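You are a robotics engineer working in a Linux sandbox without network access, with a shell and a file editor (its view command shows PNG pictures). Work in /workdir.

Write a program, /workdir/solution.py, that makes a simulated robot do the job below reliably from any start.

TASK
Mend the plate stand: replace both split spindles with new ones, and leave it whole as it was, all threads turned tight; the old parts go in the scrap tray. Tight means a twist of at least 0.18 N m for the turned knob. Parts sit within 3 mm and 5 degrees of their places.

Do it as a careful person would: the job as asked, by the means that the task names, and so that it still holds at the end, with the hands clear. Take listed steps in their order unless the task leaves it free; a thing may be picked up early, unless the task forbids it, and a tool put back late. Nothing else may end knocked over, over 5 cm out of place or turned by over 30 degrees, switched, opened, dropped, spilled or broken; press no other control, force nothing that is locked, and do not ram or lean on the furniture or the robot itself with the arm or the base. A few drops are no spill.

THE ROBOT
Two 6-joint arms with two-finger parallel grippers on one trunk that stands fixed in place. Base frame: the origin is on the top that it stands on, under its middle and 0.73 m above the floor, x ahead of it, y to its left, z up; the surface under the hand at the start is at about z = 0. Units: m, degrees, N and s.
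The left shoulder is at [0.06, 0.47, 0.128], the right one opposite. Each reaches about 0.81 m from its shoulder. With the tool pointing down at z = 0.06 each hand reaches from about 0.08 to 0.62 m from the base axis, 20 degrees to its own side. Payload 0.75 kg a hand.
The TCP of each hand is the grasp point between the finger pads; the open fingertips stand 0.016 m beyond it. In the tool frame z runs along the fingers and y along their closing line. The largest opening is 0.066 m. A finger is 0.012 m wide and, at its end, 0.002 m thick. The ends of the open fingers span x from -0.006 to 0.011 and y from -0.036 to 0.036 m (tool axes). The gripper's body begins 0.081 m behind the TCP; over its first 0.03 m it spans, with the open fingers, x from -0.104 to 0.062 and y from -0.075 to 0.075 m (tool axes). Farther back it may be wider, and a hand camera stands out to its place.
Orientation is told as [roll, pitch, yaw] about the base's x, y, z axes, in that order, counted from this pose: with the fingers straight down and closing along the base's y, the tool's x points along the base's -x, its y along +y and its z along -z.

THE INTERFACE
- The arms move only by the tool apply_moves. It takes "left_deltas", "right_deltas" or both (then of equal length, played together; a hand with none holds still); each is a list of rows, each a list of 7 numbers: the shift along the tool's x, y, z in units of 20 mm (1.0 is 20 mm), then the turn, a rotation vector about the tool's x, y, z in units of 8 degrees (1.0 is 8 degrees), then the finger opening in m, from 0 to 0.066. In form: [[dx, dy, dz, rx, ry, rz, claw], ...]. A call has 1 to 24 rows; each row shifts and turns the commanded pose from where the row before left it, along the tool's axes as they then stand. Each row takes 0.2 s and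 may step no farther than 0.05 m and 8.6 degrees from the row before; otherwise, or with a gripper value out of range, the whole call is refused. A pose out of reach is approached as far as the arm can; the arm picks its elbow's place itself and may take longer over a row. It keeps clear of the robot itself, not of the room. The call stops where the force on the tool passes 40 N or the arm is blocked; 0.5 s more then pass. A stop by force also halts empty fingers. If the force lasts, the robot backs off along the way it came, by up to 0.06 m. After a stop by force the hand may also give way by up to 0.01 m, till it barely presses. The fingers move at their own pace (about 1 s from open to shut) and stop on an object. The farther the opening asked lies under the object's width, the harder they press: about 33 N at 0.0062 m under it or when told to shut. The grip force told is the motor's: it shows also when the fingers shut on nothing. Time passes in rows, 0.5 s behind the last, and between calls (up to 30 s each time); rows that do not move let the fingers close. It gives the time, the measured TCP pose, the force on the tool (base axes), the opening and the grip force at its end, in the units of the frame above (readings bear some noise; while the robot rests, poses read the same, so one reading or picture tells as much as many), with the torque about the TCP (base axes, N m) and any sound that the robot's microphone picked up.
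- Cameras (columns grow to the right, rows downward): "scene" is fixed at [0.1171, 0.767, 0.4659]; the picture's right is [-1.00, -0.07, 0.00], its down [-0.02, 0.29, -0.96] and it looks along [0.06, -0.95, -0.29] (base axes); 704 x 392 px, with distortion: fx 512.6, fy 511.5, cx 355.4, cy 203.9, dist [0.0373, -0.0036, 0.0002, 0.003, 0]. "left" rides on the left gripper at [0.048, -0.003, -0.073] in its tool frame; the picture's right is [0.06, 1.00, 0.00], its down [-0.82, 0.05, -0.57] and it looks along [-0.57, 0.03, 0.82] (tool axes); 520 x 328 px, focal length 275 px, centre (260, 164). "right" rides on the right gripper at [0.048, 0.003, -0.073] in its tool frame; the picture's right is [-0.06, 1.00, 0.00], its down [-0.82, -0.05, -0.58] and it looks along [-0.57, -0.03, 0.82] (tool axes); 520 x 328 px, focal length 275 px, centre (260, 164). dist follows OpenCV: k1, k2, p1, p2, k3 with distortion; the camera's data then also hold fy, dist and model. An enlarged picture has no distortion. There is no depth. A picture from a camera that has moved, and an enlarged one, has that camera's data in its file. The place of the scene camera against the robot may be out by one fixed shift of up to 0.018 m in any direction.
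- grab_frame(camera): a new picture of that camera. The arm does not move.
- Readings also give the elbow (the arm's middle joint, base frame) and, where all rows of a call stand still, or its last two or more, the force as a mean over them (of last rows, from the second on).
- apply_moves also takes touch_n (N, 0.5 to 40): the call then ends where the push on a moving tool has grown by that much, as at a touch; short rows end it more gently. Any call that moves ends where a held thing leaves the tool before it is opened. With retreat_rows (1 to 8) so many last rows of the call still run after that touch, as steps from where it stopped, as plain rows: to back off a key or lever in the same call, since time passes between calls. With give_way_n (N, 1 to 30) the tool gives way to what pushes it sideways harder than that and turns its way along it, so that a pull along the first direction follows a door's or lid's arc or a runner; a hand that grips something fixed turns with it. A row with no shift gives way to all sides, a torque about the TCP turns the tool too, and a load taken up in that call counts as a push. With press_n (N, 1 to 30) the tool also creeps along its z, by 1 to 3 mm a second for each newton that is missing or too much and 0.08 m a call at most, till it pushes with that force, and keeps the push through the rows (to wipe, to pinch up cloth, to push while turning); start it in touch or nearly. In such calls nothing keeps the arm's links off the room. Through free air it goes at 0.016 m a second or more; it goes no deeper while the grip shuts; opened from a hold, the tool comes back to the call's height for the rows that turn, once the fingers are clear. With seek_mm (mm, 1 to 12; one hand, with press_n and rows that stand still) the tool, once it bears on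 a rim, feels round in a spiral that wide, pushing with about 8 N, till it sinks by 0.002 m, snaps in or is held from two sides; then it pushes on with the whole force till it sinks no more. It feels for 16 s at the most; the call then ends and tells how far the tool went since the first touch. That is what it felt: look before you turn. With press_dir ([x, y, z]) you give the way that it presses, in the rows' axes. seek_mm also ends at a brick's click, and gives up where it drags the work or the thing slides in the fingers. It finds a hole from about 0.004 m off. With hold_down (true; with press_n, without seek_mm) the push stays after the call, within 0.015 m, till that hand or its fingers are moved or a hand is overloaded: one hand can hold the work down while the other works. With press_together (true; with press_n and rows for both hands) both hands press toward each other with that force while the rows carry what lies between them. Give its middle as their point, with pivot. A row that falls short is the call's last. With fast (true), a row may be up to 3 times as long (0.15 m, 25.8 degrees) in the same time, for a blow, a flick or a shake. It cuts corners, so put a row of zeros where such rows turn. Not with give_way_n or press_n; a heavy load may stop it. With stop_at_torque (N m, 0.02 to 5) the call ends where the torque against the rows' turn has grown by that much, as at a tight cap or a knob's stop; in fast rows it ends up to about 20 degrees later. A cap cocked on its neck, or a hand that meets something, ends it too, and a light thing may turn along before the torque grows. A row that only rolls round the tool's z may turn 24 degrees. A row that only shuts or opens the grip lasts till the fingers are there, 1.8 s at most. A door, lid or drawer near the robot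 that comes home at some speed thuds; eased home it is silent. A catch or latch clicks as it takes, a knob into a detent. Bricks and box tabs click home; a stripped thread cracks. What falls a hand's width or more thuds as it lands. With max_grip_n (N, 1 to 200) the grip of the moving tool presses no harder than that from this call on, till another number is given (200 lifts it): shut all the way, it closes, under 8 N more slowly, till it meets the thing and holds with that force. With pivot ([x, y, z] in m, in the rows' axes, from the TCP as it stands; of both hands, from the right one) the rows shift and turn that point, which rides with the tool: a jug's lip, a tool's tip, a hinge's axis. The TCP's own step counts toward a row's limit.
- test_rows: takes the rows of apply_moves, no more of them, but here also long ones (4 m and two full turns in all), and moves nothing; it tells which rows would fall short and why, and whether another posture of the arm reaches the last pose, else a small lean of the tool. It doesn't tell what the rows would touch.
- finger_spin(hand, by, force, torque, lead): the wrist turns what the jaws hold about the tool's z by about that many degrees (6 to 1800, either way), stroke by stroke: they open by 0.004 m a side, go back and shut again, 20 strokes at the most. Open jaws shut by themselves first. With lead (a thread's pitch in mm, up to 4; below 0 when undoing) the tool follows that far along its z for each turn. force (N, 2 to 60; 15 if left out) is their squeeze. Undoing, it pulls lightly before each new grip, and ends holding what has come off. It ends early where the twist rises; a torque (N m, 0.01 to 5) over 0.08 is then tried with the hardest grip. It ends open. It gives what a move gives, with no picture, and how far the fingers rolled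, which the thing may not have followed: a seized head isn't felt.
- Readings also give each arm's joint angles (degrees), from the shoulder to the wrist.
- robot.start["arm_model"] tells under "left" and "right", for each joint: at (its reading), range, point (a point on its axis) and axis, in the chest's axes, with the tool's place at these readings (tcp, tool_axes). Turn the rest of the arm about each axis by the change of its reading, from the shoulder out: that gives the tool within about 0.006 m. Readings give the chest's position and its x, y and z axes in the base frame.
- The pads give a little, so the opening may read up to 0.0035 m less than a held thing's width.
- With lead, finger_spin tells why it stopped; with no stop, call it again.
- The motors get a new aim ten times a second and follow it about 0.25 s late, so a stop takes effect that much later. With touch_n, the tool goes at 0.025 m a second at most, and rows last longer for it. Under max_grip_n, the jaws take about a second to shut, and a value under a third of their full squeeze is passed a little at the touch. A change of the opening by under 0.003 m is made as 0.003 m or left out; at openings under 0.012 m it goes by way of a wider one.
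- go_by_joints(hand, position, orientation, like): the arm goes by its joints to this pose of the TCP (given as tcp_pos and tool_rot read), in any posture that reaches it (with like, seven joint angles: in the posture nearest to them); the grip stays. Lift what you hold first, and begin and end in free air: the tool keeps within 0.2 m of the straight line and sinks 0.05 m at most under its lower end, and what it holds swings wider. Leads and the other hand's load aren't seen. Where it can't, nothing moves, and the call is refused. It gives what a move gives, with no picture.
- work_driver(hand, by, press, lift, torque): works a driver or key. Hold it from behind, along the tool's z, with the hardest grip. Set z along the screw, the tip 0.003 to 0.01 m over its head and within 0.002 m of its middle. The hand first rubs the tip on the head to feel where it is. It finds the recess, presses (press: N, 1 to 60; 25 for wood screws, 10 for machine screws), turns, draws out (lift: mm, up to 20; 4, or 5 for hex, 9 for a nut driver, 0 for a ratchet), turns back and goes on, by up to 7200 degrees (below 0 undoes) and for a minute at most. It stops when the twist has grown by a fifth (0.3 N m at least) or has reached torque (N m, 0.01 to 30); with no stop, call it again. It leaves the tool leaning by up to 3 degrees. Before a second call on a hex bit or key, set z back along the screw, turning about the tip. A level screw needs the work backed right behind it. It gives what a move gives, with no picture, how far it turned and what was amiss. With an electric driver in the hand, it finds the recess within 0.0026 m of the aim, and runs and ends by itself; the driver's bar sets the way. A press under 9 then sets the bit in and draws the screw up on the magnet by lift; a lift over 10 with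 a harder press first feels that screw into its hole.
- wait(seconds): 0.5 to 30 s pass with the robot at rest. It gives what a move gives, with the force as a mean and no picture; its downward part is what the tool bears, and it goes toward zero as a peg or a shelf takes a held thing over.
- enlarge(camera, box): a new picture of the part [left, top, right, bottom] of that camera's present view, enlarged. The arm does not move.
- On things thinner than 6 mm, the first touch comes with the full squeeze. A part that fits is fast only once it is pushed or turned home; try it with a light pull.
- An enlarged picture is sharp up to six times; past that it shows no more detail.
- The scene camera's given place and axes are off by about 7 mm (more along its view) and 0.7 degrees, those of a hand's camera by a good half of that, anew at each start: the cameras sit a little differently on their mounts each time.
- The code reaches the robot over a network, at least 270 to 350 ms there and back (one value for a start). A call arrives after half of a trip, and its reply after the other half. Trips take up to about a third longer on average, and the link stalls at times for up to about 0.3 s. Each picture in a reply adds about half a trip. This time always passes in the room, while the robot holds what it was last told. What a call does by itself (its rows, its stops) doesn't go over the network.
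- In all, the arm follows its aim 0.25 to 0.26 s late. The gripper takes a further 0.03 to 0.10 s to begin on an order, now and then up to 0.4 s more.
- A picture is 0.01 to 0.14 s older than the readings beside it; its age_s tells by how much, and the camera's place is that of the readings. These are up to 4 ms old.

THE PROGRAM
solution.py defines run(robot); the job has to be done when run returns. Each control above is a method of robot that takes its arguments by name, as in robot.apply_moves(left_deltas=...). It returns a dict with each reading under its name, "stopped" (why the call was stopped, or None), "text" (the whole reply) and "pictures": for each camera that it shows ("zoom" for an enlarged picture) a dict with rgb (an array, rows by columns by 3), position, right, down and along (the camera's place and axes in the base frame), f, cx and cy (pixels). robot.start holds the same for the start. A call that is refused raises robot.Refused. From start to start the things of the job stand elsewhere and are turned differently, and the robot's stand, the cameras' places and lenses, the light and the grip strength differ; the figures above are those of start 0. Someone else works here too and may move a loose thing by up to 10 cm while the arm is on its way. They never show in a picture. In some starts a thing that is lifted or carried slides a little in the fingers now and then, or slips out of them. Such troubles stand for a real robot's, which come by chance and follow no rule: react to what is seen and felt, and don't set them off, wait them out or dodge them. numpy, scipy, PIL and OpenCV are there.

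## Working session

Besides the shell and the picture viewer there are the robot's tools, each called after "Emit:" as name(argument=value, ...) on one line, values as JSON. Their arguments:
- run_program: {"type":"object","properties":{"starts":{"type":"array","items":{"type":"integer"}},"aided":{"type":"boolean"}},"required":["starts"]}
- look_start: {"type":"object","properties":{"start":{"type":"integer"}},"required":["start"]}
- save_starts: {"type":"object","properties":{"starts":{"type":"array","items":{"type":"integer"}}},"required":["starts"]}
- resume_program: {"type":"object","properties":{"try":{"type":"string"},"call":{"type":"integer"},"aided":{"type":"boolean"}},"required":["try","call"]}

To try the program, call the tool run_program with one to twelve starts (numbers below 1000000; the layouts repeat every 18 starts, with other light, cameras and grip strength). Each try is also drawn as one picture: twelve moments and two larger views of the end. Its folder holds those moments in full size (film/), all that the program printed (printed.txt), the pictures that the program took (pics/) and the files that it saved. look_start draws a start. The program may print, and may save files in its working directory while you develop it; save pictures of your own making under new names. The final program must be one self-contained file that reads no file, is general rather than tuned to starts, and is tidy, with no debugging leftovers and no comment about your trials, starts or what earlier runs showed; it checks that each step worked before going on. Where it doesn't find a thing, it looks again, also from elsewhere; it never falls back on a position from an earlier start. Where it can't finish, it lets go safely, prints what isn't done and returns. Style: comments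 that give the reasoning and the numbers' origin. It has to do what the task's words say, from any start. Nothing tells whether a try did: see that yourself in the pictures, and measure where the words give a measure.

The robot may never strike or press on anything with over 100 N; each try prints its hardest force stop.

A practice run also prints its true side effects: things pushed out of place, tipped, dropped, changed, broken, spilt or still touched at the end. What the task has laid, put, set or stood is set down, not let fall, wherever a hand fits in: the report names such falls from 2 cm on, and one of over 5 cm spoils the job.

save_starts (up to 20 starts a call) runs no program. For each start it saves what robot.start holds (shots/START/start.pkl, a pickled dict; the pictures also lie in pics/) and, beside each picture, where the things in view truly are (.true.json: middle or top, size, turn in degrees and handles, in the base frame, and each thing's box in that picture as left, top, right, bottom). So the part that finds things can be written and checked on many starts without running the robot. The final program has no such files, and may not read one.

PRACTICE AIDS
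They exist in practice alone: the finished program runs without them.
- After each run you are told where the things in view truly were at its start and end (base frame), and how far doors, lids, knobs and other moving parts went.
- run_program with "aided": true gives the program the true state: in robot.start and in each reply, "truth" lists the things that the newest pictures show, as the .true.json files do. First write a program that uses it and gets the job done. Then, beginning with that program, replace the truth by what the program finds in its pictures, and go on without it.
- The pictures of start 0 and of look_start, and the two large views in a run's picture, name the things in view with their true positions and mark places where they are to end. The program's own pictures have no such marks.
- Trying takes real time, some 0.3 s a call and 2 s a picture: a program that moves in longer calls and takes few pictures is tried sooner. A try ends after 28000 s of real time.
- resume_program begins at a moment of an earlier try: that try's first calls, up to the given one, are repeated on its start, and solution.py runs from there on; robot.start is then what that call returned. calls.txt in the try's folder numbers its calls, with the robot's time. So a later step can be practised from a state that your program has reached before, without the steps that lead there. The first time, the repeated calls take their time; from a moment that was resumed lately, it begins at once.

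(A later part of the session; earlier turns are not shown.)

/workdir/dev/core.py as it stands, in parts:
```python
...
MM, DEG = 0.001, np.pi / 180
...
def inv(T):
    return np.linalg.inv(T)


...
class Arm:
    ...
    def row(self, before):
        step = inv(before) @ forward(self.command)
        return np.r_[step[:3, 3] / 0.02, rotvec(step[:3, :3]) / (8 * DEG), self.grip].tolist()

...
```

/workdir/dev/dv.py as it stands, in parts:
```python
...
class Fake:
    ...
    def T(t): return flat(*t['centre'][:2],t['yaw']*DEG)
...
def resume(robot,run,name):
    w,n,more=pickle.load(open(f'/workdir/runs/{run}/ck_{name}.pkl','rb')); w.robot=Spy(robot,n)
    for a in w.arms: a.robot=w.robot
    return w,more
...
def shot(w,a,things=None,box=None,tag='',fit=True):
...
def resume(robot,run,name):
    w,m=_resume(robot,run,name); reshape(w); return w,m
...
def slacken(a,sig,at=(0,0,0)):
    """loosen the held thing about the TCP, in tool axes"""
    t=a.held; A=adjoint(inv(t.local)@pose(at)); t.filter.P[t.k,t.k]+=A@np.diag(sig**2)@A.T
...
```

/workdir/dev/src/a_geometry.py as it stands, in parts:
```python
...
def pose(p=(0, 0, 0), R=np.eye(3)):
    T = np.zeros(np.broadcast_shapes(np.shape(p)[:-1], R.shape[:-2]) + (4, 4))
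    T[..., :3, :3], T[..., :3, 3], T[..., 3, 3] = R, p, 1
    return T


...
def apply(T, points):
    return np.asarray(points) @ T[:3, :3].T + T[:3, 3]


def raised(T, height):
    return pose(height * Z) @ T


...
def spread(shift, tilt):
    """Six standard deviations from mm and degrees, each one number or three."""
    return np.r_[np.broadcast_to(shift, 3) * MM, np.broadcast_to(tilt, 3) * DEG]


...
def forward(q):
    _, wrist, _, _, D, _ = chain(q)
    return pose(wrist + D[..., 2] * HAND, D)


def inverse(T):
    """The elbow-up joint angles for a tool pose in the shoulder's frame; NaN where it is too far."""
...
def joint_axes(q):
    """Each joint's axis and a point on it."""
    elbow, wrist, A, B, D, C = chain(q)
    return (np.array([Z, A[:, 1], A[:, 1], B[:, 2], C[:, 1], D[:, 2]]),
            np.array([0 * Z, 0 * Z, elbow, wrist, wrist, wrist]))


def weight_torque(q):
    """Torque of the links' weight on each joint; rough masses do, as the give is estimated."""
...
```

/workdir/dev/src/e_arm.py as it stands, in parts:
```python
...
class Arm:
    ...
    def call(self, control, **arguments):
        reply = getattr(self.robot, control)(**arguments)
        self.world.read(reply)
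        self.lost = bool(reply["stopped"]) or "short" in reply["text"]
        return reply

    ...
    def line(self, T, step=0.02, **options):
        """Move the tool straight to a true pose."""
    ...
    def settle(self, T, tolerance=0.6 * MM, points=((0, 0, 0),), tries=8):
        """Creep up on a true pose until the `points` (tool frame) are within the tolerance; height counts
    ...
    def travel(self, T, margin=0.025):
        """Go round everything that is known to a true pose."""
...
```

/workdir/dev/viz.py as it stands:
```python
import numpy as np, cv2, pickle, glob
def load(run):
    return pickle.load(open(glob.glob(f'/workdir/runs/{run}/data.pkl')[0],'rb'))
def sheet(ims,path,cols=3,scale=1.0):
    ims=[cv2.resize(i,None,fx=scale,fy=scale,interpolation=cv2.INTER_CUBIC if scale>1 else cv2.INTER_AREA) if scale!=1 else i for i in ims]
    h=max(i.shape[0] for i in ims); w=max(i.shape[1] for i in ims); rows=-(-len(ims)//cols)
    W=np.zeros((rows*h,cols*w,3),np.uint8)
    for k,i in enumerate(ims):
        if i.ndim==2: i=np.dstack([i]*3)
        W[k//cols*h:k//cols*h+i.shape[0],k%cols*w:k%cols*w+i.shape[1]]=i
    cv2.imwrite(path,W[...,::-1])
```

Emit:
resume_program(try="021_start0", call=255, aided=true)

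```text
start 0: the program ran to its end; ended at 699 s after 143 calls; force stops 0; side effects: plates spindle2 is still touched; picture: runs/022_start0/film.png
truly, at the start (base frame, m): plate stand middle [0.367, -0.047, 0.094], turned -90.0 degrees; top rail middle [0.322, -0.047, 0.166], turned -90.0 degrees; spindle middle [0.107, 0.15, 0.082], turned -118.0 degrees; spindle middle [0.322, -0.024, 0.096], turned -90.0 degrees; spindle middle [0.153, 0.126, 0.082], turned -18.0 degrees; spindle middle [0.322, -0.118, 0.096], turned -90.0 degrees; turned knob middle [0.322, 0.071, 0.193], turned -90.0 degrees; turned knob middle [0.322, -0.165, 0.193], turned -90.0 degrees; split spindle middle [0.322, 0.023, 0.096], turned -90.0 degrees; split spindle middle [0.322, -0.071, 0.096], turned -90.0 degrees; scrap tray top [0.26, -0.255, 0.004], turned -90.0 degrees; spindle block middle [0.13, 0.138, 0.011], turned -118.0 degrees; scrap tray middle [0.26, -0.255, 0.015], turned -90.0 degrees; plate stand leaflet middle [0.577, 0.017, 0.133], turned -93.0 degrees
truly, at the end (base frame, m): plate stand middle [0.369, -0.051, 0.094], turned -92.0 degrees; top rail middle [0.211, -0.03, 0.01], turned -91.0 degrees; spindle middle [0.325, -0.027, 0.096], turned -92.0 degrees; spindle middle [0.32, -0.069, 0.116], turned 109.0 degrees; spindle middle [0.322, -0.12, 0.096], turned -92.0 degrees; split spindle middle [0.26, -0.269, 0.011], turned -87.0 degrees; scrap tray top [0.263, -0.256, 0.004], turned -90.0 degrees; scrap tray middle [0.263, -0.256, 0.015], turned -90.0 degrees; plate stand leaflet middle [0.577, 0.017, 0.133], turned -93.0 degrees; spindle block middle [0.13, 0.138, 0.011], turned -118.0 degrees
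82 new spi:65/0.79
   seen tip [-0.42 -0.51  4.66] lean [-0.6  -0.03] sd [0.66 1.16 0.57] F [-1.8  5.6  0.3] grasp [-0.13  3.27  0.54]
#349 pic  right shift [ 0.   -0.02 -0.02] sur 0.6 plate s:538/0.82 new spi:69/0.85
#350 pic  left shift [ 0.21 -0.18  0.08] sur 1.5 plate s:282/0.80 new spi:73/0.69 spindle:89/0.66
   out tip [-1.11  0.38 18.74] lean [-0.03 -0.01] sd [0.21 0.23 0.31] F [-8.6 16.3 -5. ] grasp [-0.21  3.56  0.5 ]
#359 pic  right shift [ 0.   -0.    0.02] sur 0.5 plate s:534/0.82 new spi:69/0.82
   try 0 -2 tip [ 4.14 -0.11 19.78] lean [-0.6  -0.08] sd [0.72 0.85 0.56] F [ 2.6 -4.3  1.8] grasp [-0.2   3.57  0.5 ]
   13 tip [ 1.33 -1.49 13.87] lean [-0.3  -0.02] sd [0.86 0.94 0.65] F [  9.9 -18.8   3.9] grasp [-0.2   3.57  0.5 ]
   10 tip [-0.61 -2.47 13.44] lean [-0.02  0.06] sd [0.88 0.95 0.66] F [ 2.9 -5.  -1.3] grasp [-0.2   3.57  0.5 ]
   7 tip [ 0.8  -0.91 11.09] lean [-0.14 -0.28] sd [0.9  0.96 0.67] F [  8.6 -16.5   4.6] grasp [-0.2   3.57  0.5 ]
#371 pic  right shift [ 0.   -0.01 -0.02] sur 0.7 plate s:531/0.82 new spi:68/0.82
   seen tip [ 1.28 -1.14 11.27] lean [-0.49 -0.31] sd [0.64 1.16 0.53] F [  8.6 -16.5   4.6] grasp [-0.22  3.89  0.5 ]
#373 pic  right shift [-0.01  0.    0.01] sur 0.3 plate s:536/0.82 new spi:69/0.84
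#374 pic  left shift [-0.28  0.19  0.08] sur 2.0 plate s:278/0.82 new spi:76/0.70 spindle:86/0.65
   out tip [-2.62  1.61 18.38] lean [ 0.7  -0.68] sd [0.21 0.22 0.3 ] F [-8.8 15.6 -5.4] grasp [0.35 3.74 0.63]
#383 pic  right shift [ 0.   -0.02 -0.01] sur 2.7 plate s:549/0.81 new spi:74/0.81
   try 3 0 tip [ 6.76  2.88 20.36] lean [-0.55 -0.28] sd [0.84 0.92 0.64] F [-7.3 12.1 -4.8] grasp [0.36 3.76 0.64]
   13 tip [ 2.54 -2.36 16.07] lean [-0.12  0.23] sd [0.95 0.99 0.71] F [ 5.8 -8.9  0. ] grasp [0.36 3.76 0.64]
   10 tip [ 4.43 -1.23 14.8 ] lean [-0.4  -0.15] sd [0.97 1.01 0.72] F [ 2.6 -5.3  6.9] grasp [0.36 3.76 0.64]
   7 tip [ 7.23 -0.02 14.66] lean [-1.06 -0.43] sd [0.99 1.02 0.74] F [  5.5 -12.1  11.4] grasp [0.36 3.76 0.64]
#395 pic  right shift [-0.01  0.01  0.01] sur 1.6 plate s:548/0.80 new spi:78/0.65
   seen tip [ 8.35  1.86 14.65] lean [-1.22 -0.89] sd [0.58 1.14 0.53] F [  5.5 -12.1  11.4] grasp [0.67 3.98 0.72]
#397 pic  right shift [ 0.01 -0.03 -0.04] sur 2.7 plate s:547/0.82 new spi:63/0.82
#398 pic  left shift [ 0.57  0.88 -0.27] sur 2.1 plate s:277/0.82 new spi:74/0.65 spindle:83/0.64
   out tip [-6.55 -5.56 19.99] lean [1.94 1.25] sd [0.22 0.24 0.3 ] F [-8.7 15.3 -6.1] grasp [0.16 2.26 0.61]
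```

```bash
cd /workdir; head -42 runs/022_start0/printed.txt | cut -c1-170
```

```text
#256 pic  right shift [-0.01 -0.03  0.01] sur 4.6 plate s:535/0.82 new spi:68/0.81
#257 pic  left shift [-0.04 -0.06  0.25] sur 2.8 plate s:313/0.80 new spi:78/0.67
   refit tip [-0.17 -0.34 16.96] lean [-1.74 -0.21] sd [0.2  0.23 0.32] F [ 1.4 -3.1  4.2] grasp [-0.    2.04  0.49]
   truth spindle [0.107, 0.15, 0.082] -118.0 0 [0.008, 0.156]
   truth spindle [0.325, -0.027, 0.096] -92.0 0 [0.022, 0.17]
   truth spindle [0.323, -0.071, 0.112] 99.0 2 [0.038, 0.186]
   truth spindle [0.322, -0.12, 0.096] -92.0 0 [0.022, 0.17]
#266 pic  right shift [ 0.   -0.06  0.01] sur 1.7 plate s:537/0.82 new spi:69/0.84
   try 0 0 tip [ 2.23  1.11 24.6 ] lean [-0.74 -0.51] sd [0.84 0.97 0.65] F [ 3.6 -4.3 -0.5] grasp [0.01 2.07 0.5 ]
   13 tip [ 1.47 -0.72 13.8 ] lean [-0.36  0.08] sd [0.91 1.01 0.7 ] F [-7.6 12.8 -3. ] grasp [0.01 2.07 0.5 ]
   10 tip [ 1.58 -0.46 13.81] lean [-0.46  0.05] sd [0.92 1.02 0.71] F [  8.1 -15.7   6.4] grasp [0.01 2.07 0.5 ]
   7 tip [ 3.33  0.38 13.7 ] lean [-0.97 -0.28] sd [0.97 1.05 0.74] F [ 4.4 -5.7 10. ] grasp [0.01 2.07 0.5 ]
#278 pic  right shift [ 0.02 -0.02  0.03] sur 1.3 plate s:549/0.81 new spi:74/0.81
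   seen tip [ 5.41  0.78 14.04] lean [-2.08 -0.58] sd [0.6  1.16 0.55] F [ 4.4 -5.7 10. ] grasp [0.08 3.13 0.53]
   home tip [ 5.64  0.84 14.01] lean [-1.68 -0.55] sd [0.77 1.22 0.63] F [-5.8 11.9  1.8] grasp [0.08 3.13 0.53]
   truth spindle [0.107, 0.15, 0.082] -118.0 0 [0.008, 0.156]
   truth spindle [0.325, -0.027, 0.096] -92.0 0 [0.022, 0.17]
   truth spindle [0.323, -0.077, 0.11] 101.0 2 [0.036, 0.184]
   truth spindle [0.322, -0.12, 0.096] -92.0 0 [0.022, 0.17]
#281 pic  right shift [ 0.   -0.07 -0.06] sur 1.1 plate s:537/0.82 new spi:67/0.85
#282 pic  left shift [ 0.12 -0.11 -0.49] sur 2.3 plate s:300/0.82 new spi:85/0.66 spindle:88/0.67
   out tip [ 0.05 -1.42 19.02] lean [-0.38 -0.28] sd [0.21 0.22 0.3 ] F [-8.3 16.5 -5.2] grasp [0.42 3.57 0.64]
#291 pic  right shift [-0.02 -0.04  0.03] sur 1.5 plate s:538/0.82 new spi:73/0.83
   try 1.2 0 tip [ 1.27 -0.45 16.96] lean [-0.01 -0.14] sd [0.61 0.81 0.51] F [ 1.3 -1.4 -4.1] grasp [0.42 3.65 0.65]
   13 tip [ 2.67 -0.01 13.71] lean [-0.37 -0.15] sd [0.76 0.9  0.6 ] F [  8.7 -18.2   5.2] grasp [0.42 3.65 0.65]
   10 tip [ 3.63  0.37 13.72] lean [-0.69 -0.13] sd [0.8  0.92 0.62] F [-4.9  7.8  2.8] grasp [0.42 3.65 0.65]
   7 tip [ 5.43  2.04 13.79] lean [-1.01 -0.42] sd [0.82 0.94 0.63] F [ 1.7 -4.1  9.8] grasp [0.42 3.65 0.65]
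#299 pic  right shift [0.37 0.02 0.14] sur 2.3 plate s:551/0.81 new spi:74/0.80
   seen tip [ 1.78  0.58 13.81] lean [0.4  0.15] sd [0.6  1.11 0.52] F [ 1.7 -4.1  9.8] grasp [0.18 2.23 0.58]
#301 pic  right shift [ 0.01 -0.02 -0.04] sur 1.0 plate s:536/0.82 new spi:72/0.84
#302 pic  left shift [-0.39  0.55 -0.3 ] sur 1.9 plate s:288/0.82 new spi:81/0.74 spindle:94/0.65
   out tip [ 1.08 -0.36 17.81] lean [0.15 0.09] sd [0.2  0.22 0.3 ] F [  9.3 -18.2   5.1] grasp [0.06 2.39 0.55]
#311 pic  right shift [ 0.01 -0.02  0.02] sur 0.5 plate s:540/0.81 new spi:73/0.82
   try 0 1.2 tip [-0.14  1.41 16.33] lean [0.2  0.26] sd [0.79 0.9  0.61] F [-5.3  7.4 -2.2] grasp [0.06 2.38 0.55]
   13 tip [ 0.43  1.   12.76] lean [-0.1   0.17] sd [0.89 0.97 0.67] F [ 10.2 -17.4   4.6] grasp [0.06 2.38 0.55]
   10 tip [ 0.11  0.75 11.84] lean [-0.2   0.14] sd [0.92 0.99 0.69] F [  9.9 -18.    5.3] grasp [0.06 2.38 0.55]
   7 tip [0.21 0.32 9.42] lean [-0.12  0.16] sd [0.93 1.   0.7 ] F [ 4.8 -9.8  0.2] grasp [0.06 2.38 0.55]
#323 pic  right shift [-0.04  0.07 -0.04] sur 0.5 plate s:534/0.82 new spi:68/0.83
   seen tip [ 0.39 -0.23  9.43] lean [-0.12  0.32] sd [0.65 1.18 0.55] F [ 4.8 -9.8  0.2] grasp [-0.06  2.35  0.51]
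#325 pic  right shift [-0.01  0.    0.01] sur 0.6 plate s:538/0.82 new spi:69/0.85
#326 pic  left shift [ 0.13 -0.15 -0.24] sur 1.0 plate s:287/0.81 new spi:77/0.69 spindle:91/0.67
   out tip [-0.65 -0.25 17.44] lean [-0.18  0.05] sd [0.21 0.23 0.3 ] F [-7.  13.6 -6.4] grasp [-0.12  2.54  0.55]
```

```bash
cd /workdir; cat > solution.py <<'E'
import sys; sys.path.insert(0,'/workdir/dev')
from dv import *
def run(robot):
    w,m=resume(robot,'021_start0','i'); L,R=w.arms; r=w.rail; s=w.spares[1]; Pl=m['Pl']
    at=lambda dz,dx=0,dy=0:w.stand.T@pose(np.array([dx,dy,dz])*MM)@Pl@inv(s.local)
    tip=lambda:apply(s.local,[[0,0,0],[0,0,0],[0,0,.1]])
    th=[w.stand,s,w.row[1],w.row[3]]
    slacken(L,spread((1,.3,1),(1,3,1))); shot(w,R,th); shot(w,L,th)
    play=L.play; LOG=[]
    def spy(path,**k):
        q0=L.q.copy(); c0=L.command.copy(); f=w.robot.r.apply_moves; r=play(path,**k)
        D=inv(w.stand.T@pose(Pl[:3,3]))@s.T
        print('want',(path[-1]-q0)/DEG,'got',(L.q-q0)/DEG,'c-q',(L.command-L.q)/DEG,'tip',D[:3,3]*1000); return r
    L.play=spy
    print(L.q/DEG,weight_torque(L.q))
    for k,(dx,dy) in enumerate(((0,0),(1.2,0),(0,1.2))):
        print(L.settle(at(25,dx,dy),points=tip())); print(L.lag.mean.T/DEG)
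E
```

```text
(no output)
```

Emit:
resume_program(try="021_start0", call=255, aided=true)

```text
start 0: the program ran to its end; ended at 559 s after 26 calls; force stops 0; side effects: plates spindle2 is still touched; picture: runs/023_start0/film.png
truly, at the start (base frame, m): plate stand middle [0.367, -0.047, 0.094], turned -90.0 degrees; top rail middle [0.322, -0.047, 0.166], turned -90.0 degrees; spindle middle [0.107, 0.15, 0.082], turned -118.0 degrees; spindle middle [0.322, -0.024, 0.096], turned -90.0 degrees; spindle middle [0.153, 0.126, 0.082], turned -18.0 degrees; spindle middle [0.322, -0.118, 0.096], turned -90.0 degrees; turned knob middle [0.322, 0.071, 0.193], turned -90.0 degrees; turned knob middle [0.322, -0.165, 0.193], turned -90.0 degrees; split spindle middle [0.322, 0.023, 0.096], turned -90.0 degrees; split spindle middle [0.322, -0.071, 0.096], turned -90.0 degrees; scrap tray top [0.26, -0.255, 0.004], turned -90.0 degrees; spindle block middle [0.13, 0.138, 0.011], turned -118.0 degrees; scrap tray middle [0.26, -0.255, 0.015], turned -90.0 degrees; plate stand leaflet middle [0.577, 0.017, 0.133], turned -93.0 degrees
truly, at the end (base frame, m): plate stand middle [0.369, -0.051, 0.094], turned -92.0 degrees; top rail middle [0.211, -0.03, 0.01], turned -91.0 degrees; spindle middle [0.325, -0.027, 0.096], turned -92.0 degrees; spindle middle [0.323, -0.071, 0.121], turned 99.0 degrees; spindle middle [0.322, -0.12, 0.096], turned -92.0 degrees; split spindle middle [0.26, -0.269, 0.011], turned -87.0 degrees; scrap tray top [0.263, -0.256, 0.004], turned -90.0 degrees; scrap tray middle [0.263, -0.256, 0.015], turned -90.0 degrees; plate stand leaflet middle [0.577, 0.017, 0.133], turned -93.0 degrees; spindle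 block middle [0.13, 0.138, 0.011], turned -118.0 degrees
    0.    0.47 -0.09  0.   -0.14] got [ 0.    0.11  0.49 -0.17  0.27 -0.21] c-q [ 0.14 -0.67 -0.22 -0.08  0.02 -0.17] tip [ 0.19 -1.21 22.94]
want [ 0.    0.   -0.3   0.    0.    0.36] got [-0.02  0.19 -0.99  0.05  0.09  0.36] c-q [ 0.15 -0.86 -0.58 -0.13 -0.07  0.22] tip [ 3.64  1.22 27.24]
want [ 0.   -0.13  0.57  0.    0.    0.  ] got [ 0.02 -0.17  0.72 -0.06 -0.43  0.02] c-q [ 0.13 -2.02 -0.36 -0.07  0.37  0.19] tip [ 2.93  0.76 24.92]
want [0.   0.   0.   0.   0.31 0.  ] got [ 0.   -0.06  0.05 -0.    0.01 -0.  ] c-q [ 0.13 -1.96 -0.41 -0.07  0.33  0.2 ] tip [ 2.74  0.65 25.22]
want [0.   0.   0.   0.   0.28 0.  ] got [ 0.   -0.02  0.11 -0.   -0.09  0.02] c-q [ 0.13 -1.94 -0.52 -0.07  0.42  0.18] tip [ 2.73  0.65 24.82]
want [0.   0.   0.   0.   0.27 0.  ] got [ 0.01 -0.02  0.03 -0.    0.    0.01] c-q [ 0.13 -1.92 -0.55 -0.07  0.37  0.17] tip [ 2.63  0.65 24.93]
want [0.   0.   0.   0.   0.25 0.  ] got [ 0.   -0.06  0.09  0.06  0.16 -0.02] c-q [ 0.12 -1.86 -0.64 -0.13  0.25  0.19] tip [ 1.39  0.33 24.7 ]
0.0005278042872301508
[[ 0.    0.    0.    0.    0.    0.  ]
 [ 0.   -0.17 -0.19  0.    0.03  0.  ]
 [ 0.25  0.69  0.43  0.14  0.17  0.22]]
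want [ 0.    0.    0.    0.32  0.   -0.53] got [-0.02 -0.05  0.12  0.12  0.2  -0.14] c-q [ 0.14 -1.81 -0.76  0.27  0.05 -0.52] tip [-0.26 -0.13 24.17]
want [ 0.    0.   -0.19  0.22  0.   -0.23] got [ 0.01  0.06 -0.58  0.3   0.42 -0.13] c-q [ 0.13 -1.86 -0.82  0.09 -0.37 -0.31] tip [-0.78  1.52 26.66]
want [ 0.    0.29 -0.2  -0.1   0.   -0.13] got [ 0.    0.04 -0.25 -0.11 -0.4  -0.16] c-q [ 0.13 -0.52 -1.06 -0.14  0.03 -0.21] tip [ 2.46  2.62 28.39]
want [0.   0.   0.55 0.   0.   0.  ] got [-0.02  0.06  0.94  0.08 -0.31 -0.2 ] c-q [ 0.15 -0.57 -0.58 -0.23  0.34 -0.  ] tip [-0.22  1.22 22.05]
want [ 0.   -0.27  0.    0.    0.    0.  ] got [ 0.02 -0.03  0.01 -0.11  0.36  0.01] c-q [ 0.13 -2.26 -0.6  -0.11 -0.02 -0.02] tip [-1.75 -0.18 21.87]
want [ 0.    0.   -0.45  0.    0.    0.36] got [ 0.07 -0.14 -0.   -0.09 -0.2   0.56] c-q [ 0.06 -2.12 -1.45 -0.02  0.19  0.07] tip [-0.74  1.11 23.65]
want [ 0.    0.   -0.18  0.    0.   -0.29] got [-0.06  0.08 -0.59 -0.06  0.41 -0.22] c-q [ 0.12 -2.2  -0.77  0.04 -0.23 -0.28] tip [ 0.23  0.3  26.18]
want [0.   0.1  0.   0.17 0.   0.  ] got [ 0.02  0.01  0.31  0.27 -0.31 -0.17] c-q [ 0.11 -0.63 -1.08  0.08  0.09 -0.11] tip [-0.44  1.79 24.32]
0.0007950093049710793
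[[ 0.    0.    0.    0.    0.    0.  ]
 [ 0.   -0.18 -0.19  0.    0.03  0.  ]
 [ 0.25  0.72  0.41  0.15  0.17  0.23]]
```

```bash
cd /workdir; head -24 runs/023_start0/printed.txt | cut -c1-190
```

```text
#256 pic  right shift [-0.01 -0.04  0.  ] sur 1.2 plate s:535/0.82 new spi:72/0.63
#257 pic  left shift [-0.03 -0.08  0.25] sur 2.8 plate s:314/0.80 new spi:80/0.74 spindle:54/0.65
[ -60.35   38.49   44.84   -9.43   79.64 -162.74] [0.   7.92 3.57 0.06 0.06 0.01]
want [ 0.   -0.82  0.   -0.24  0.   -0.14] got [ 0.01 -0.58  0.59 -0.12 -0.61 -0.11] c-q [ 0.19 -2.05 -0.72 -0.21  0.52 -0.23] tip [-0.46  0.86 19.45]
want [ 0.    0.   -1.02 -0.14  0.92  0.  ] got [ 0.03 -0.16 -0.72 -0.14  0.6  -0.16] c-q [ 0.16 -1.89 -1.36 -0.14  0.3  -0.07] tip [ 0.27  0.56 25.15]
want [ 0.    0.    0.    0.    0.   -0.18] got [-0.02 -0.12 -0.13 -0.14 -0.04 -0.1 ] c-q [ 0.18 -1.77 -1.23 -0.    0.34 -0.27] tip [ 1.63  0.15 27.3 ]
want [0.   0.   0.31 0.1  0.   0.27] got [-0.   -0.03  0.91  0.05 -0.26  0.09] c-q [ 0.18 -1.74 -0.58  0.17  0.6   0.36] tip [-1.1  -1.01 22.1 ]
want [ 0.    0.   -0.35  0.    0.    0.28] got [ 0.02 -0.01 -0.53 -0.01  0.68  0.39] c-q [ 0.17 -1.73 -1.04  0.18 -0.08  0.14] tip [-2.14 -1.29 24.82]
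want [ 0.    0.38 -0.63  0.    0.    0.  ] got [ 0.02  0.12 -0.57 -0.04 -0.27  0.1 ] c-q [ 0.15 -0.52 -1.21  0.22  0.19  0.04] tip [ 1.4   0.85 27.6 ]
want [ 0.    0.    0.34  0.    0.   -0.14] got [-0.01  0.07  1.21  0.33 -0.66 -0.1 ] c-q [ 0.16 -0.59 -0.88 -0.11  0.85 -0.25] tip [-1.6   1.19 19.74]
want [ 0.   -0.48  0.   -0.31  0.    0.  ] got [ 0.   -0.23 -0.38 -0.31  0.92 -0.06] c-q [ 0.16 -2.17 -0.5  -0.15 -0.07 -0.19] tip [-3.1  -1.86 23.68]
0.0035169540957445894
[[ 0.    0.    0.    0.    0.    0.  ]
 [ 0.   -0.17 -0.19  0.    0.02  0.  ]
 [ 0.25  0.68  0.47  0.14  0.12  0.22]]
want [ 0.    0.58 -1.13 -0.11  0.    0.  ] got [ 0.02  0.41 -1.19 -0.05 -0.35  0.07] c-q [ 0.14 -0.55 -1.09 -0.18  0.28 -0.26] tip [ 3.18  1.77 27.55]
want [ 0.    0.    0.47 -0.09  0.   -0.14] got [ 0.    0.11  0.49 -0.17  0.27 -0.21] c-q [ 0.14 -0.67 -0.22 -0.08  0.02 -0.17] tip [ 0.19 -1.21 22.94]
want [ 0.    0.   -0.3   0.    0.    0.36] got [-0.02  0.19 -0.99  0.05  0.09  0.36] c-q [ 0.15 -0.86 -0.58 -0.13 -0.07  0.22] tip [ 3.64  1.22 27.24]
want [ 0.   -0.13  0.57  0.    0.    0.  ] got [ 0.02 -0.17  0.72 -0.06 -0.43  0.02] c-q [ 0.13 -2.02 -0.36 -0.07  0.37  0.19] tip [ 2.93  0.76 24.92]
want [0.   0.   0.   0.   0.31 0.  ] got [ 0.   -0.06  0.05 -0.    0.01 -0.  ] c-q [ 0.13 -1.96 -0.41 -0.07  0.33  0.2 ] tip [ 2.74  0.65 25.22]
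want [0.   0.   0.   0.   0.28 0.  ] got [ 0.   -0.02  0.11 -0.   -0.09  0.02] c-q [ 0.13 -1.94 -0.52 -0.07  0.42  0.18] tip [ 2.73  0.65 24.82]
want [0.   0.   0.   0.   0.27 0.  ] got [ 0.01 -0.02  0.03 -0.    0.    0.01] c-q [ 0.13 -1.92 -0.55 -0.07  0.37  0.17] tip [ 2.63  0.65 24.93]
want [0.   0.   0.   0.   0.25 0.  ] got [ 0.   -0.06  0.09  0.06  0.16 -0.02] c-q [ 0.12 -1.86 -0.64 -0.13  0.25  0.19] tip [ 1.39  0.33 24.7 ]
0.0005278042872301508
```

```bash
cd /workdir; cat > solution.py <<'E'
import sys; sys.path.insert(0,'/workdir/dev')
from dv import *
def run(robot):
    w,m=resume(robot,'021_start0','i'); L,R=w.arms
    L.line(raised(L.T,.02))
    c0=L.command.copy(); q0=L.q.copy(); raw0=None
    def go(dq,n=1,wait=0):
        nonlocal raw0
        rows=[]; qa=L.q.copy()
        for k in range(n):
            b=forward(L.command); L.command=L.command+np.array(dq)*DEG/n; rows.append(L.row(b))
        rows+=[[0]*6+[L.grip]]*wait
        r=L.call('apply_moves',left_deltas=rows); raw=np.delete(r['left_joint angles'],2)
        if raw0 is None: raw0=raw
        print('c',(L.command-c0)/DEG,'q',(L.q-q0)/DEG,'raw',raw-raw0,'F',L.force)
    go([0]*6); go([0]*6,1,5)
    for n in(1,6):
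        print('ramp',n)
        for j,amt in((1,1.5),(2,1.2),(4,.6)):
            for sg in(1,.3,-1,-.3):
                d=np.zeros(6); d[j]=sg*amt; go(d,n)
E
```

```text
(no output)
```

Emit:
resume_program(try="021_start0", call=255, aided=true)

```text
start 0: the program ran to its end; ended at 573 s after 27 calls; force stops 0; side effects: plates spindle2 is still touched; picture: runs/024_start0/film.png
truly, at the start (base frame, m): plate stand middle [0.367, -0.047, 0.094], turned -90.0 degrees; top rail middle [0.322, -0.047, 0.166], turned -90.0 degrees; spindle middle [0.107, 0.15, 0.082], turned -118.0 degrees; spindle middle [0.322, -0.024, 0.096], turned -90.0 degrees; spindle middle [0.153, 0.126, 0.082], turned -18.0 degrees; spindle middle [0.322, -0.118, 0.096], turned -90.0 degrees; turned knob middle [0.322, 0.071, 0.193], turned -90.0 degrees; turned knob middle [0.322, -0.165, 0.193], turned -90.0 degrees; split spindle middle [0.322, 0.023, 0.096], turned -90.0 degrees; split spindle middle [0.322, -0.071, 0.096], turned -90.0 degrees; scrap tray top [0.26, -0.255, 0.004], turned -90.0 degrees; spindle block middle [0.13, 0.138, 0.011], turned -118.0 degrees; scrap tray middle [0.26, -0.255, 0.015], turned -90.0 degrees; plate stand leaflet middle [0.577, 0.017, 0.133], turned -93.0 degrees
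truly, at the end (base frame, m): plate stand middle [0.369, -0.051, 0.094], turned -92.0 degrees; top rail middle [0.211, -0.03, 0.01], turned -91.0 degrees; spindle middle [0.325, -0.027, 0.096], turned -92.0 degrees; spindle middle [0.325, -0.071, 0.128], turned 99.0 degrees; spindle middle [0.322, -0.12, 0.096], turned -92.0 degrees; split spindle middle [0.26, -0.269, 0.011], turned -87.0 degrees; scrap tray top [0.263, -0.256, 0.004], turned -90.0 degrees; scrap tray middle [0.263, -0.256, 0.015], turned -90.0 degrees; plate stand leaflet middle [0.577, 0.017, 0.133], turned -93.0 degrees; spindle block middle [0.13, 0.138, 0.011], turned -118.0 degrees
.2 0.  0.  0. ] q [ 0.04  1.12  0.84  0.22 -0.08 -0.48] raw [ 0.   1.1  0.9 -0.2 -0.2  0.5] F [ 2.2 -6.1 -0.8]
c [0.   0.   1.56 0.   0.   0.  ] q [ 0.04  1.21  0.99  0.15 -0.19 -0.45] raw [ 0.   1.1  1.3 -0.1 -0.5  0.5] F [  9.5 -17.5   3.3]
c [0.   0.   0.36 0.   0.   0.  ] q [ 0.04  1.07  0.47  0.11 -0.05 -0.5 ] raw [ 0.   1.1  0.6 -0.1 -0.1  0.5] F [-3.2  4.2 -4.2]
c [0. 0. 0. 0. 0. 0.] q [ 0.06  1.11  0.03  0.1   0.05 -0.42] raw [ 0.   1.1  0.2 -0.1 -0.1  0.5] F [-2.5  3.8 -4.1]
c [0.  0.  0.  0.  0.6 0. ] q [ 0.05  0.94  0.09  0.1   0.15 -0.45] raw [ 0.   0.9  0.2 -0.1  0.   0.5] F [ 3.2 -5.3 -1. ]
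c [0.   0.   0.   0.   0.78 0.  ] q [ 0.04  0.86  0.18  0.13  0.24 -0.47] raw [ 0.   0.9  0.2 -0.1  0.2  0.5] F [  6.4 -11.1   3.5]
c [0.   0.   0.   0.   0.18 0.  ] q [ 0.08  0.89 -0.36 -0.02  0.59 -0.49] raw [ 0.   0.9 -0.2  0.   0.5  0.5] F [-5.   7.1 -6.1]
c [0. 0. 0. 0. 0. 0.] q [ 0.09  0.9  -0.42  0.19 -0.05 -0.46] raw [ 0.   0.8 -0.2 -0.2 -0.2  0.4] F [  5.8 -10.4   2.1]
ramp 6
c [0.  1.5 0.  0.  0.  0. ] q [ 0.04  1.03  0.34  0.12 -0.92 -0.46] raw [ 0.   0.9  0.7 -0.1 -1.2  0.4] F [ 2.5 -4.3  4.3]
c [0.   1.95 0.   0.   0.   0.  ] q [ 0.06  1.48  0.32  0.24 -0.55 -0.45] raw [ 0.   1.5  0.3 -0.2 -0.6  0.4] F [-2.1  4.1  0.6]
c [0.   0.45 0.   0.   0.   0.  ] q [ 0.06  1.51  0.12  0.14  0.08 -0.39] raw [ 0.   1.5  0.2 -0.1  0.   0.4] F [-2.6  3.7 -5.5]
c [0. 0. 0. 0. 0. 0.] q [ 0.07  1.52 -0.35  0.15  0.22 -0.43] raw [ 0.   1.5 -0.2 -0.1  0.1  0.4] F [ 0.9 -1.  -3.1]
c [0.  0.  1.2 0.  0.  0. ] q [ 0.08  0.95  0.83  0.32 -0.13 -0.37] raw [ 0.   0.9  1.  -0.4 -0.3  0.4] F [ 5.2 -8.9  1.7]
c [0.   0.   1.56 0.   0.   0.  ] q [ 0.08  0.9   1.07  0.05 -0.25 -0.41] raw [-0.1  0.8  1.3 -0.1 -0.4  0.4] F [  7.9 -15.5   4.1]
c [0.   0.   0.36 0.   0.   0.  ] q [ 0.11  0.82  0.38 -0.04 -0.07 -0.34] raw [-0.1  0.8  0.5  0.  -0.2  0.4] F [-4.2  7.4 -4.9]
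c [0. 0. 0. 0. 0. 0.] q [ 0.13  0.93 -0.58 -0.14  0.18 -0.32] raw [-0.1  0.8 -0.2  0.1  0.   0.4] F [-3.6  4.2 -4. ]
c [0.  0.  0.  0.  0.6 0. ] q [ 0.13  0.86 -0.41  0.08  0.13 -0.33] raw [-0.1  0.8 -0.2 -0.1 -0.1  0.3] F [  7.9 -14.3   5.2]
c [0.   0.   0.   0.   0.78 0.  ] q [ 0.1   0.66 -0.21  0.07  0.75 -0.4 ] raw [-0.1  0.7 -0.3 -0.1  0.8  0.3] F [-1.8  1.1 -2.5]
c [0.   0.   0.   0.   0.18 0.  ] q [ 0.15  0.85 -0.68 -0.02  0.44 -0.34] raw [-0.1  0.7 -0.4  0.   0.2  0.3] F [ 4.4 -8.1  2.7]
c [0. 0. 0. 0. 0. 0.] q [ 0.16  0.71 -0.38 -0.05  0.19 -0.3 ] raw [-0.1  0.7 -0.3  0.   0.1  0.3] F [-5.6  8.9 -4.7]
```

```bash
cd /workdir; head -17 runs/024_start0/printed.txt | cut -c1-190
```

```text
c [0. 0. 0. 0. 0. 0.] q [ 0.01 -0.02 -0.01 -0.    0.02  0.  ] raw [0. 0. 0. 0. 0. 0.] F [-7.4 14.5 -5.3]
c [0. 0. 0. 0. 0. 0.] q [ 0.02  0.07 -0.21 -0.    0.14 -0.  ] raw [0. 0. 0. 0. 0. 0.] F [-7.4 13.  -4.6]
ramp 1
c [0.  1.5 0.  0.  0.  0. ] q [ 0.02  0.94  0.17 -0.01 -0.58 -0.03] raw [ 0.   1.   0.2  0.  -0.7  0. ] F [ 1.8 -3.9  3.4]
c [0.   1.95 0.   0.   0.   0.  ] q [-0.    1.88  0.05  0.03 -0.07 -0.21] raw [ 0.   1.8  0.2  0.  -0.3  0.2] F [-8.7 16.  -5.3]
c [0.   0.45 0.   0.   0.   0.  ] q [ 0.02  1.57  0.27  0.17 -0.66 -0.27] raw [ 0.   1.6  0.3 -0.2 -0.7  0.3] F [  5.8 -10.9  -0.5]
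c [0. 0. 0. 0. 0. 0.] q [ 0.03  1.61 -0.17  0.24  0.23 -0.46] raw [ 0.   1.6  0.  -0.2  0.1  0.4] F [-0.3  0.2 -4.4]
c [0.  0.  1.2 0.  0.  0. ] q [ 0.04  1.12  0.84  0.22 -0.08 -0.48] raw [ 0.   1.1  0.9 -0.2 -0.2  0.5] F [ 2.2 -6.1 -0.8]
c [0.   0.   1.56 0.   0.   0.  ] q [ 0.04  1.21  0.99  0.15 -0.19 -0.45] raw [ 0.   1.1  1.3 -0.1 -0.5  0.5] F [  9.5 -17.5   3.3]
c [0.   0.   0.36 0.   0.   0.  ] q [ 0.04  1.07  0.47  0.11 -0.05 -0.5 ] raw [ 0.   1.1  0.6 -0.1 -0.1  0.5] F [-3.2  4.2 -4.2]
c [0. 0. 0. 0. 0. 0.] q [ 0.06  1.11  0.03  0.1   0.05 -0.42] raw [ 0.   1.1  0.2 -0.1 -0.1  0.5] F [-2.5  3.8 -4.1]
c [0.  0.  0.  0.  0.6 0. ] q [ 0.05  0.94  0.09  0.1   0.15 -0.45] raw [ 0.   0.9  0.2 -0.1  0.   0.5] F [ 3.2 -5.3 -1. ]
c [0.   0.   0.   0.   0.78 0.  ] q [ 0.04  0.86  0.18  0.13  0.24 -0.47] raw [ 0.   0.9  0.2 -0.1  0.2  0.5] F [  6.4 -11.1   3.5]
c [0.   0.   0.   0.   0.18 0.  ] q [ 0.08  0.89 -0.36 -0.02  0.59 -0.49] raw [ 0.   0.9 -0.2  0.   0.5  0.5] F [-5.   7.1 -6.1]
c [0. 0. 0. 0. 0. 0.] q [ 0.09  0.9  -0.42  0.19 -0.05 -0.46] raw [ 0.   0.8 -0.2 -0.2 -0.2  0.4] F [  5.8 -10.4   2.1]
ramp 6
c [0.  1.5 0.  0.  0.  0. ] q [ 0.04  1.03  0.34  0.12 -0.92 -0.46] raw [ 0.   0.9  0.7 -0.1 -1.2  0.4] F [ 2.5 -4.3  4.3]
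```

```bash
cd /workdir; cat > solution.py <<'E'
import sys; sys.path.insert(0,'/workdir/dev')
from dv import *
def run(robot):
    w,m=resume(robot,'021_start0','i'); L,R=w.arms
    L.line(raised(L.T,.02))
    c0=L.command.copy(); q0=L.q.copy(); raw0=None
    def pr(r):
        nonlocal raw0
        raw=np.delete(r['left_joint angles'],2)
        if raw0 is None: raw0=raw
        J=joint_axes(L.q); p=forward(L.q)[:3,3]; tau=(J[0]*(np.cross(p-J[1],L.force)+L.torque)).sum(1)
        print('c',((L.command-c0)/DEG)[[1,2,4]],'raw',(raw-raw0)[[1,2,4]],'tau',tau[[1,2,4]],r['left_tcp_pos'])
    def go(dq,n=1,wait=0):
        rows=[]; qa=L.q.copy()
        for k in range(n):
            b=forward(L.command); L.command=L.command+np.array(dq)*DEG/n; rows.append(L.row(b))
        rows+=[[0]*6+[L.grip]]*wait
        pr(L.call('apply_moves',left_deltas=rows))
    go([0]*6)
    for j,amt in((1,1.5),(4,.6)):
        for sg in(1,.3,-1,-.3):
            d=np.zeros(6); d[j]=sg*amt; go(d,1); pr(L.call('wait',seconds=1)); pr(L.call('wait',seconds=2))
    for k in range(14): go([0,0,0,0,.1,0],1,2)
E
```

```text
(no output)
```

Emit:
resume_program(try="021_start0", call=255, aided=true)

```text
start 0: the program ran to its end; ended at 600 s after 40 calls; force stops 0; side effects: plates spindle2 is still touched; picture: runs/025_start0/film.png
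truly, at the start (base frame, m): plate stand middle [0.367, -0.047, 0.094], turned -90.0 degrees; top rail middle [0.322, -0.047, 0.166], turned -90.0 degrees; spindle middle [0.107, 0.15, 0.082], turned -118.0 degrees; spindle middle [0.322, -0.024, 0.096], turned -90.0 degrees; spindle middle [0.153, 0.126, 0.082], turned -18.0 degrees; spindle middle [0.322, -0.118, 0.096], turned -90.0 degrees; turned knob middle [0.322, 0.071, 0.193], turned -90.0 degrees; turned knob middle [0.322, -0.165, 0.193], turned -90.0 degrees; split spindle middle [0.322, 0.023, 0.096], turned -90.0 degrees; split spindle middle [0.322, -0.071, 0.096], turned -90.0 degrees; scrap tray top [0.26, -0.255, 0.004], turned -90.0 degrees; spindle block middle [0.13, 0.138, 0.011], turned -118.0 degrees; scrap tray middle [0.26, -0.255, 0.015], turned -90.0 degrees; plate stand leaflet middle [0.577, 0.017, 0.133], turned -93.0 degrees
truly, at the end (base frame, m): plate stand middle [0.369, -0.051, 0.094], turned -92.0 degrees; top rail middle [0.211, -0.03, 0.01], turned -91.0 degrees; spindle middle [0.325, -0.027, 0.096], turned -92.0 degrees; spindle middle [0.323, -0.065, 0.127], turned 99.0 degrees; spindle middle [0.322, -0.12, 0.096], turned -92.0 degrees; split spindle middle [0.26, -0.269, 0.011], turned -87.0 degrees; scrap tray top [0.263, -0.256, 0.004], turned -90.0 degrees; scrap tray middle [0.263, -0.256, 0.015], turned -90.0 degrees; plate stand leaflet middle [0.577, 0.017, 0.133], turned -93.0 degrees; spindle block middle [0.13, 0.138, 0.011], turned -118.0 degrees
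 -0.75 -1.06] [0.3263, -0.0598, 0.1767]
c [0. 0. 0.] raw [ 1.4 -0.1  0. ] tau [ 1.3  -0.11 -0.89] [0.3266, -0.0588, 0.1778]
c [0. 0. 0.] raw [ 1.4 -0.1 -0.1] tau [ 1.56  0.3  -0.63] [0.3263, -0.0594, 0.1786]
c [0. 0. 0.] raw [ 1.3 -0.2 -0.1] tau [ 0.37 -0.76 -1.12] [0.3264, -0.0594, 0.1798]
c [0.  0.  0.6] raw [ 1.2 -0.1  0.1] tau [-0.52 -2.48 -2.64] [0.3256, -0.0587, 0.1803]
c [0.  0.  0.6] raw [ 1.1 -0.1  0.2] tau [ 0.68 -1.09 -1.73] [0.3255, -0.0583, 0.1806]
c [0.  0.  0.6] raw [ 1.1 -0.1  0.2] tau [ 0.17 -1.25 -1.62] [0.3257, -0.0582, 0.1813]
c [0.   0.   0.78] raw [ 1.1 -0.1  0.2] tau [-0.93 -3.49 -3.53] [0.3256, -0.0582, 0.1815]
c [0.   0.   0.78] raw [ 1.  -0.1  0.2] tau [-1.09 -3.49 -3.4 ] [0.3256, -0.058, 0.1817]
c [0.   0.   0.78] raw [0.9 0.  0.2] tau [-1.21 -3.14 -2.93] [0.3255, -0.0576, 0.1819]
c [0.   0.   0.18] raw [0.9 0.  0.2] tau [2.32 1.64 0.57] [0.3253, -0.0575, 0.1821]
c [0.   0.   0.18] raw [0.9 0.  0.2] tau [1.39 1.06 0.44] [0.3255, -0.0578, 0.1825]
c [0.   0.   0.18] raw [ 0.9 -0.1  0.2] tau [1.55 0.87 0.11] [0.3254, -0.0582, 0.1833]
c [0. 0. 0.] raw [ 0.8 -0.1 -0.3] tau [-0.59 -2.36 -2.38] [0.327, -0.0591, 0.184]
c [0. 0. 0.] raw [ 0.8 -0.1 -0.4] tau [-0.68 -2.37 -2.39] [0.3272, -0.0594, 0.1842]
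c [0. 0. 0.] raw [ 0.8  0.  -0.4] tau [-0.62 -2.1  -2.11] [0.3272, -0.0592, 0.1845]
c [0.  0.  0.1] raw [ 0.7  0.  -0.4] tau [-0.32 -1.74 -1.85] [0.3272, -0.059, 0.1844]
c [0.  0.  0.2] raw [ 0.7  0.  -0.4] tau [-0.82 -2.1  -1.97] [0.3272, -0.0589, 0.1845]
c [0.  0.  0.3] raw [ 0.7 -0.2  0.5] tau [2.34 3.12 2.24] [0.3255, -0.0569, 0.185]
c [0.  0.  0.4] raw [ 0.7 -0.2  0.5] tau [2.25 2.82 1.95] [0.3256, -0.057, 0.1854]
c [0.  0.  0.5] raw [ 0.7 -0.3  0.5] tau [1.25 1.41 0.93] [0.3256, -0.0569, 0.1857]
c [0.  0.  0.6] raw [ 0.7 -0.3  0.5] tau [0.68 0.98 0.77] [0.3256, -0.057, 0.186]
c [0.  0.  0.7] raw [ 0.7 -0.1  0.1] tau [-1.14 -2.87 -2.68] [0.3262, -0.0577, 0.1851]
c [0.  0.  0.8] raw [0.6 0.  0.1] tau [-1.15 -2.65 -2.38] [0.3261, -0.0576, 0.1851]
c [0.  0.  0.9] raw [ 0.6 -0.2  1. ] tau [2.7  3.64 2.63] [0.3245, -0.0555, 0.1857]
c [0. 0. 1.] raw [ 0.6 -0.3  1. ] tau [0.48 0.59 0.46] [0.3246, -0.0556, 0.186]
c [0.  0.  1.1] raw [ 0.6 -0.3  1. ] tau [0.58 0.54 0.34] [0.3247, -0.0556, 0.1861]
c [0.  0.  1.2] raw [0.6 0.1 0.5] tau [-0.8  -2.39 -2.33] [0.3254, -0.0563, 0.1843]
c [0.  0.  1.3] raw [0.6 0.1 0.5] tau [-0.55 -2.06 -2.08] [0.3253, -0.0563, 0.1844]
c [0.  0.  1.4] raw [ 0.6 -0.1  1.3] tau [2.26 3.29 2.48] [0.3239, -0.0542, 0.1849]
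```

```bash
cd /workdir; head -17 runs/025_start0/printed.txt | cut -c1-190
```

```text
c [0. 0. 0.] raw [0. 0. 0.] tau [1.98 3.86 3.3 ] [0.3243, -0.0581, 0.1915]
c [1.5 0.  0. ] raw [ 0.8  0.2 -0.6] tau [-1.85 -1.44 -0.53] [0.3254, -0.0604, 0.1834]
c [1.5 0.  0. ] raw [ 0.8  0.3 -0.8] tau [-1.71 -1.33 -0.49] [0.3254, -0.0605, 0.1823]
c [1.5 0.  0. ] raw [ 0.9  0.4 -0.8] tau [-1.79 -0.94  0.02] [0.3258, -0.0603, 0.1815]
c [1.95 0.   0.  ] raw [ 1.3  0.4 -0.7] tau [-0.81  0.16  0.69] [0.3255, -0.0602, 0.1763]
c [1.95 0.   0.  ] raw [ 1.3  0.4 -0.7] tau [0.06 0.67 0.75] [0.3256, -0.0602, 0.1759]
c [1.95 0.   0.  ] raw [ 1.5  0.4 -0.6] tau [0.66 1.94 1.85] [0.3257, -0.0602, 0.1741]
c [0.45 0.   0.  ] raw [ 1.5  0.1 -0.3] tau [ 0.94 -0.68 -1.31] [0.3262, -0.0596, 0.1754]
c [0.45 0.   0.  ] raw [ 1.5  0.1 -0.3] tau [ 0.45 -0.99 -1.4 ] [0.3262, -0.0596, 0.1759]
c [0.45 0.   0.  ] raw [ 1.4  0.1 -0.3] tau [ 0.36 -0.75 -1.06] [0.3263, -0.0598, 0.1767]
c [0. 0. 0.] raw [ 1.4 -0.1  0. ] tau [ 1.3  -0.11 -0.89] [0.3266, -0.0588, 0.1778]
c [0. 0. 0.] raw [ 1.4 -0.1 -0.1] tau [ 1.56  0.3  -0.63] [0.3263, -0.0594, 0.1786]
c [0. 0. 0.] raw [ 1.3 -0.2 -0.1] tau [ 0.37 -0.76 -1.12] [0.3264, -0.0594, 0.1798]
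c [0.  0.  0.6] raw [ 1.2 -0.1  0.1] tau [-0.52 -2.48 -2.64] [0.3256, -0.0587, 0.1803]
c [0.  0.  0.6] raw [ 1.1 -0.1  0.2] tau [ 0.68 -1.09 -1.73] [0.3255, -0.0583, 0.1806]
c [0.  0.  0.6] raw [ 1.1 -0.1  0.2] tau [ 0.17 -1.25 -1.62] [0.3257, -0.0582, 0.1813]
c [0.   0.   0.78] raw [ 1.1 -0.1  0.2] tau [-0.93 -3.49 -3.53] [0.3256, -0.0582, 0.1815]
```

```bash
cd /workdir; cat > solution.py <<'E'
import sys; sys.path.insert(0,'/workdir/dev')
from dv import *
def run(robot):
    w,m=resume(robot,'021_start0','i'); L,R=w.arms; LOG=[]
    L.line(raised(L.T,.03))
    def go(dq,n=1,wait=2,tag=''):
        rows=[]
        for k in range(n):
            b=forward(L.command); L.command=L.command+np.array(dq)/n; rows.append(L.row(b))
        rows+=[[0]*6+[L.grip]]*wait
        r=L.call('apply_moves',left_deltas=rows)
        LOG.append(dict(tag=tag,c=L.command.copy(),q=L.q.copy(),raw=r['left_joint angles'],F=L.force,T=L.torque,t=r['time_s'],read=L.reading))
    def shift(d,**k):
        go(inverse(pose(np.array(d)*MM)@forward(L.command))-L.command,**k)
    for post in range(2):
        for k in range(16): go(np.array([0,0,0,0,.1,0])*DEG,tag=f'{post}q5')
        for k in range(16): shift((0,.3,0),tag=f'{post}y')
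        for k in range(16): shift((.3,0,0),tag=f'{post}x')
        for k in range(16): shift((0,0,.7),tag=f'{post}z')
        for k in range(40): go(w.rng.normal(size=6)*.5*DEG,tag=f'{post}r')
        if post==0: L.travel(pose((0,.16,.03))@L.T)
    pickle.dump(LOG,open('log.pkl','wb'))
E
```

```text
(no output)
```

Emit:
resume_program(try="021_start0", call=255, aided=true)

```text
start 0: the program ran to its end; ended at 845 s after 210 calls; force stops 0; side effects: plates spindle2 is still touched; picture: runs/026_start0/film.png
truly, at the start (base frame, m): plate stand middle [0.367, -0.047, 0.094], turned -90.0 degrees; top rail middle [0.322, -0.047, 0.166], turned -90.0 degrees; spindle middle [0.107, 0.15, 0.082], turned -118.0 degrees; spindle middle [0.322, -0.024, 0.096], turned -90.0 degrees; spindle middle [0.153, 0.126, 0.082], turned -18.0 degrees; spindle middle [0.322, -0.118, 0.096], turned -90.0 degrees; turned knob middle [0.322, 0.071, 0.193], turned -90.0 degrees; turned knob middle [0.322, -0.165, 0.193], turned -90.0 degrees; split spindle middle [0.322, 0.023, 0.096], turned -90.0 degrees; split spindle middle [0.322, -0.071, 0.096], turned -90.0 degrees; scrap tray top [0.26, -0.255, 0.004], turned -90.0 degrees; spindle block middle [0.13, 0.138, 0.011], turned -118.0 degrees; scrap tray middle [0.26, -0.255, 0.015], turned -90.0 degrees; plate stand leaflet middle [0.577, 0.017, 0.133], turned -93.0 degrees
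truly, at the end (base frame, m): plate stand middle [0.369, -0.051, 0.094], turned -92.0 degrees; top rail middle [0.211, -0.03, 0.01], turned -91.0 degrees; spindle middle [0.107, 0.15, 0.082], turned -118.0 degrees; spindle middle [0.325, -0.026, 0.096], turned -92.0 degrees; spindle middle [0.313, 0.138, 0.163], turned 110.0 degrees; spindle middle [0.322, -0.12, 0.096], turned -92.0 degrees; turned knob middle [0.139, -0.252, 0.017], turned 126.0 degrees; split spindle middle [0.26, -0.269, 0.011], turned -87.0 degrees; scrap tray top [0.263, -0.256, 0.004], turned -90.0 degrees; scrap tray middle [0.263, -0.256, 0.015], turned -90.0 degrees; spindle block middle [0.13, 0.138, 0.011], turned -118.0 degrees; plate stand leaflet middle [0.577, 0.017, 0.133], turned -93.0 degrees
```

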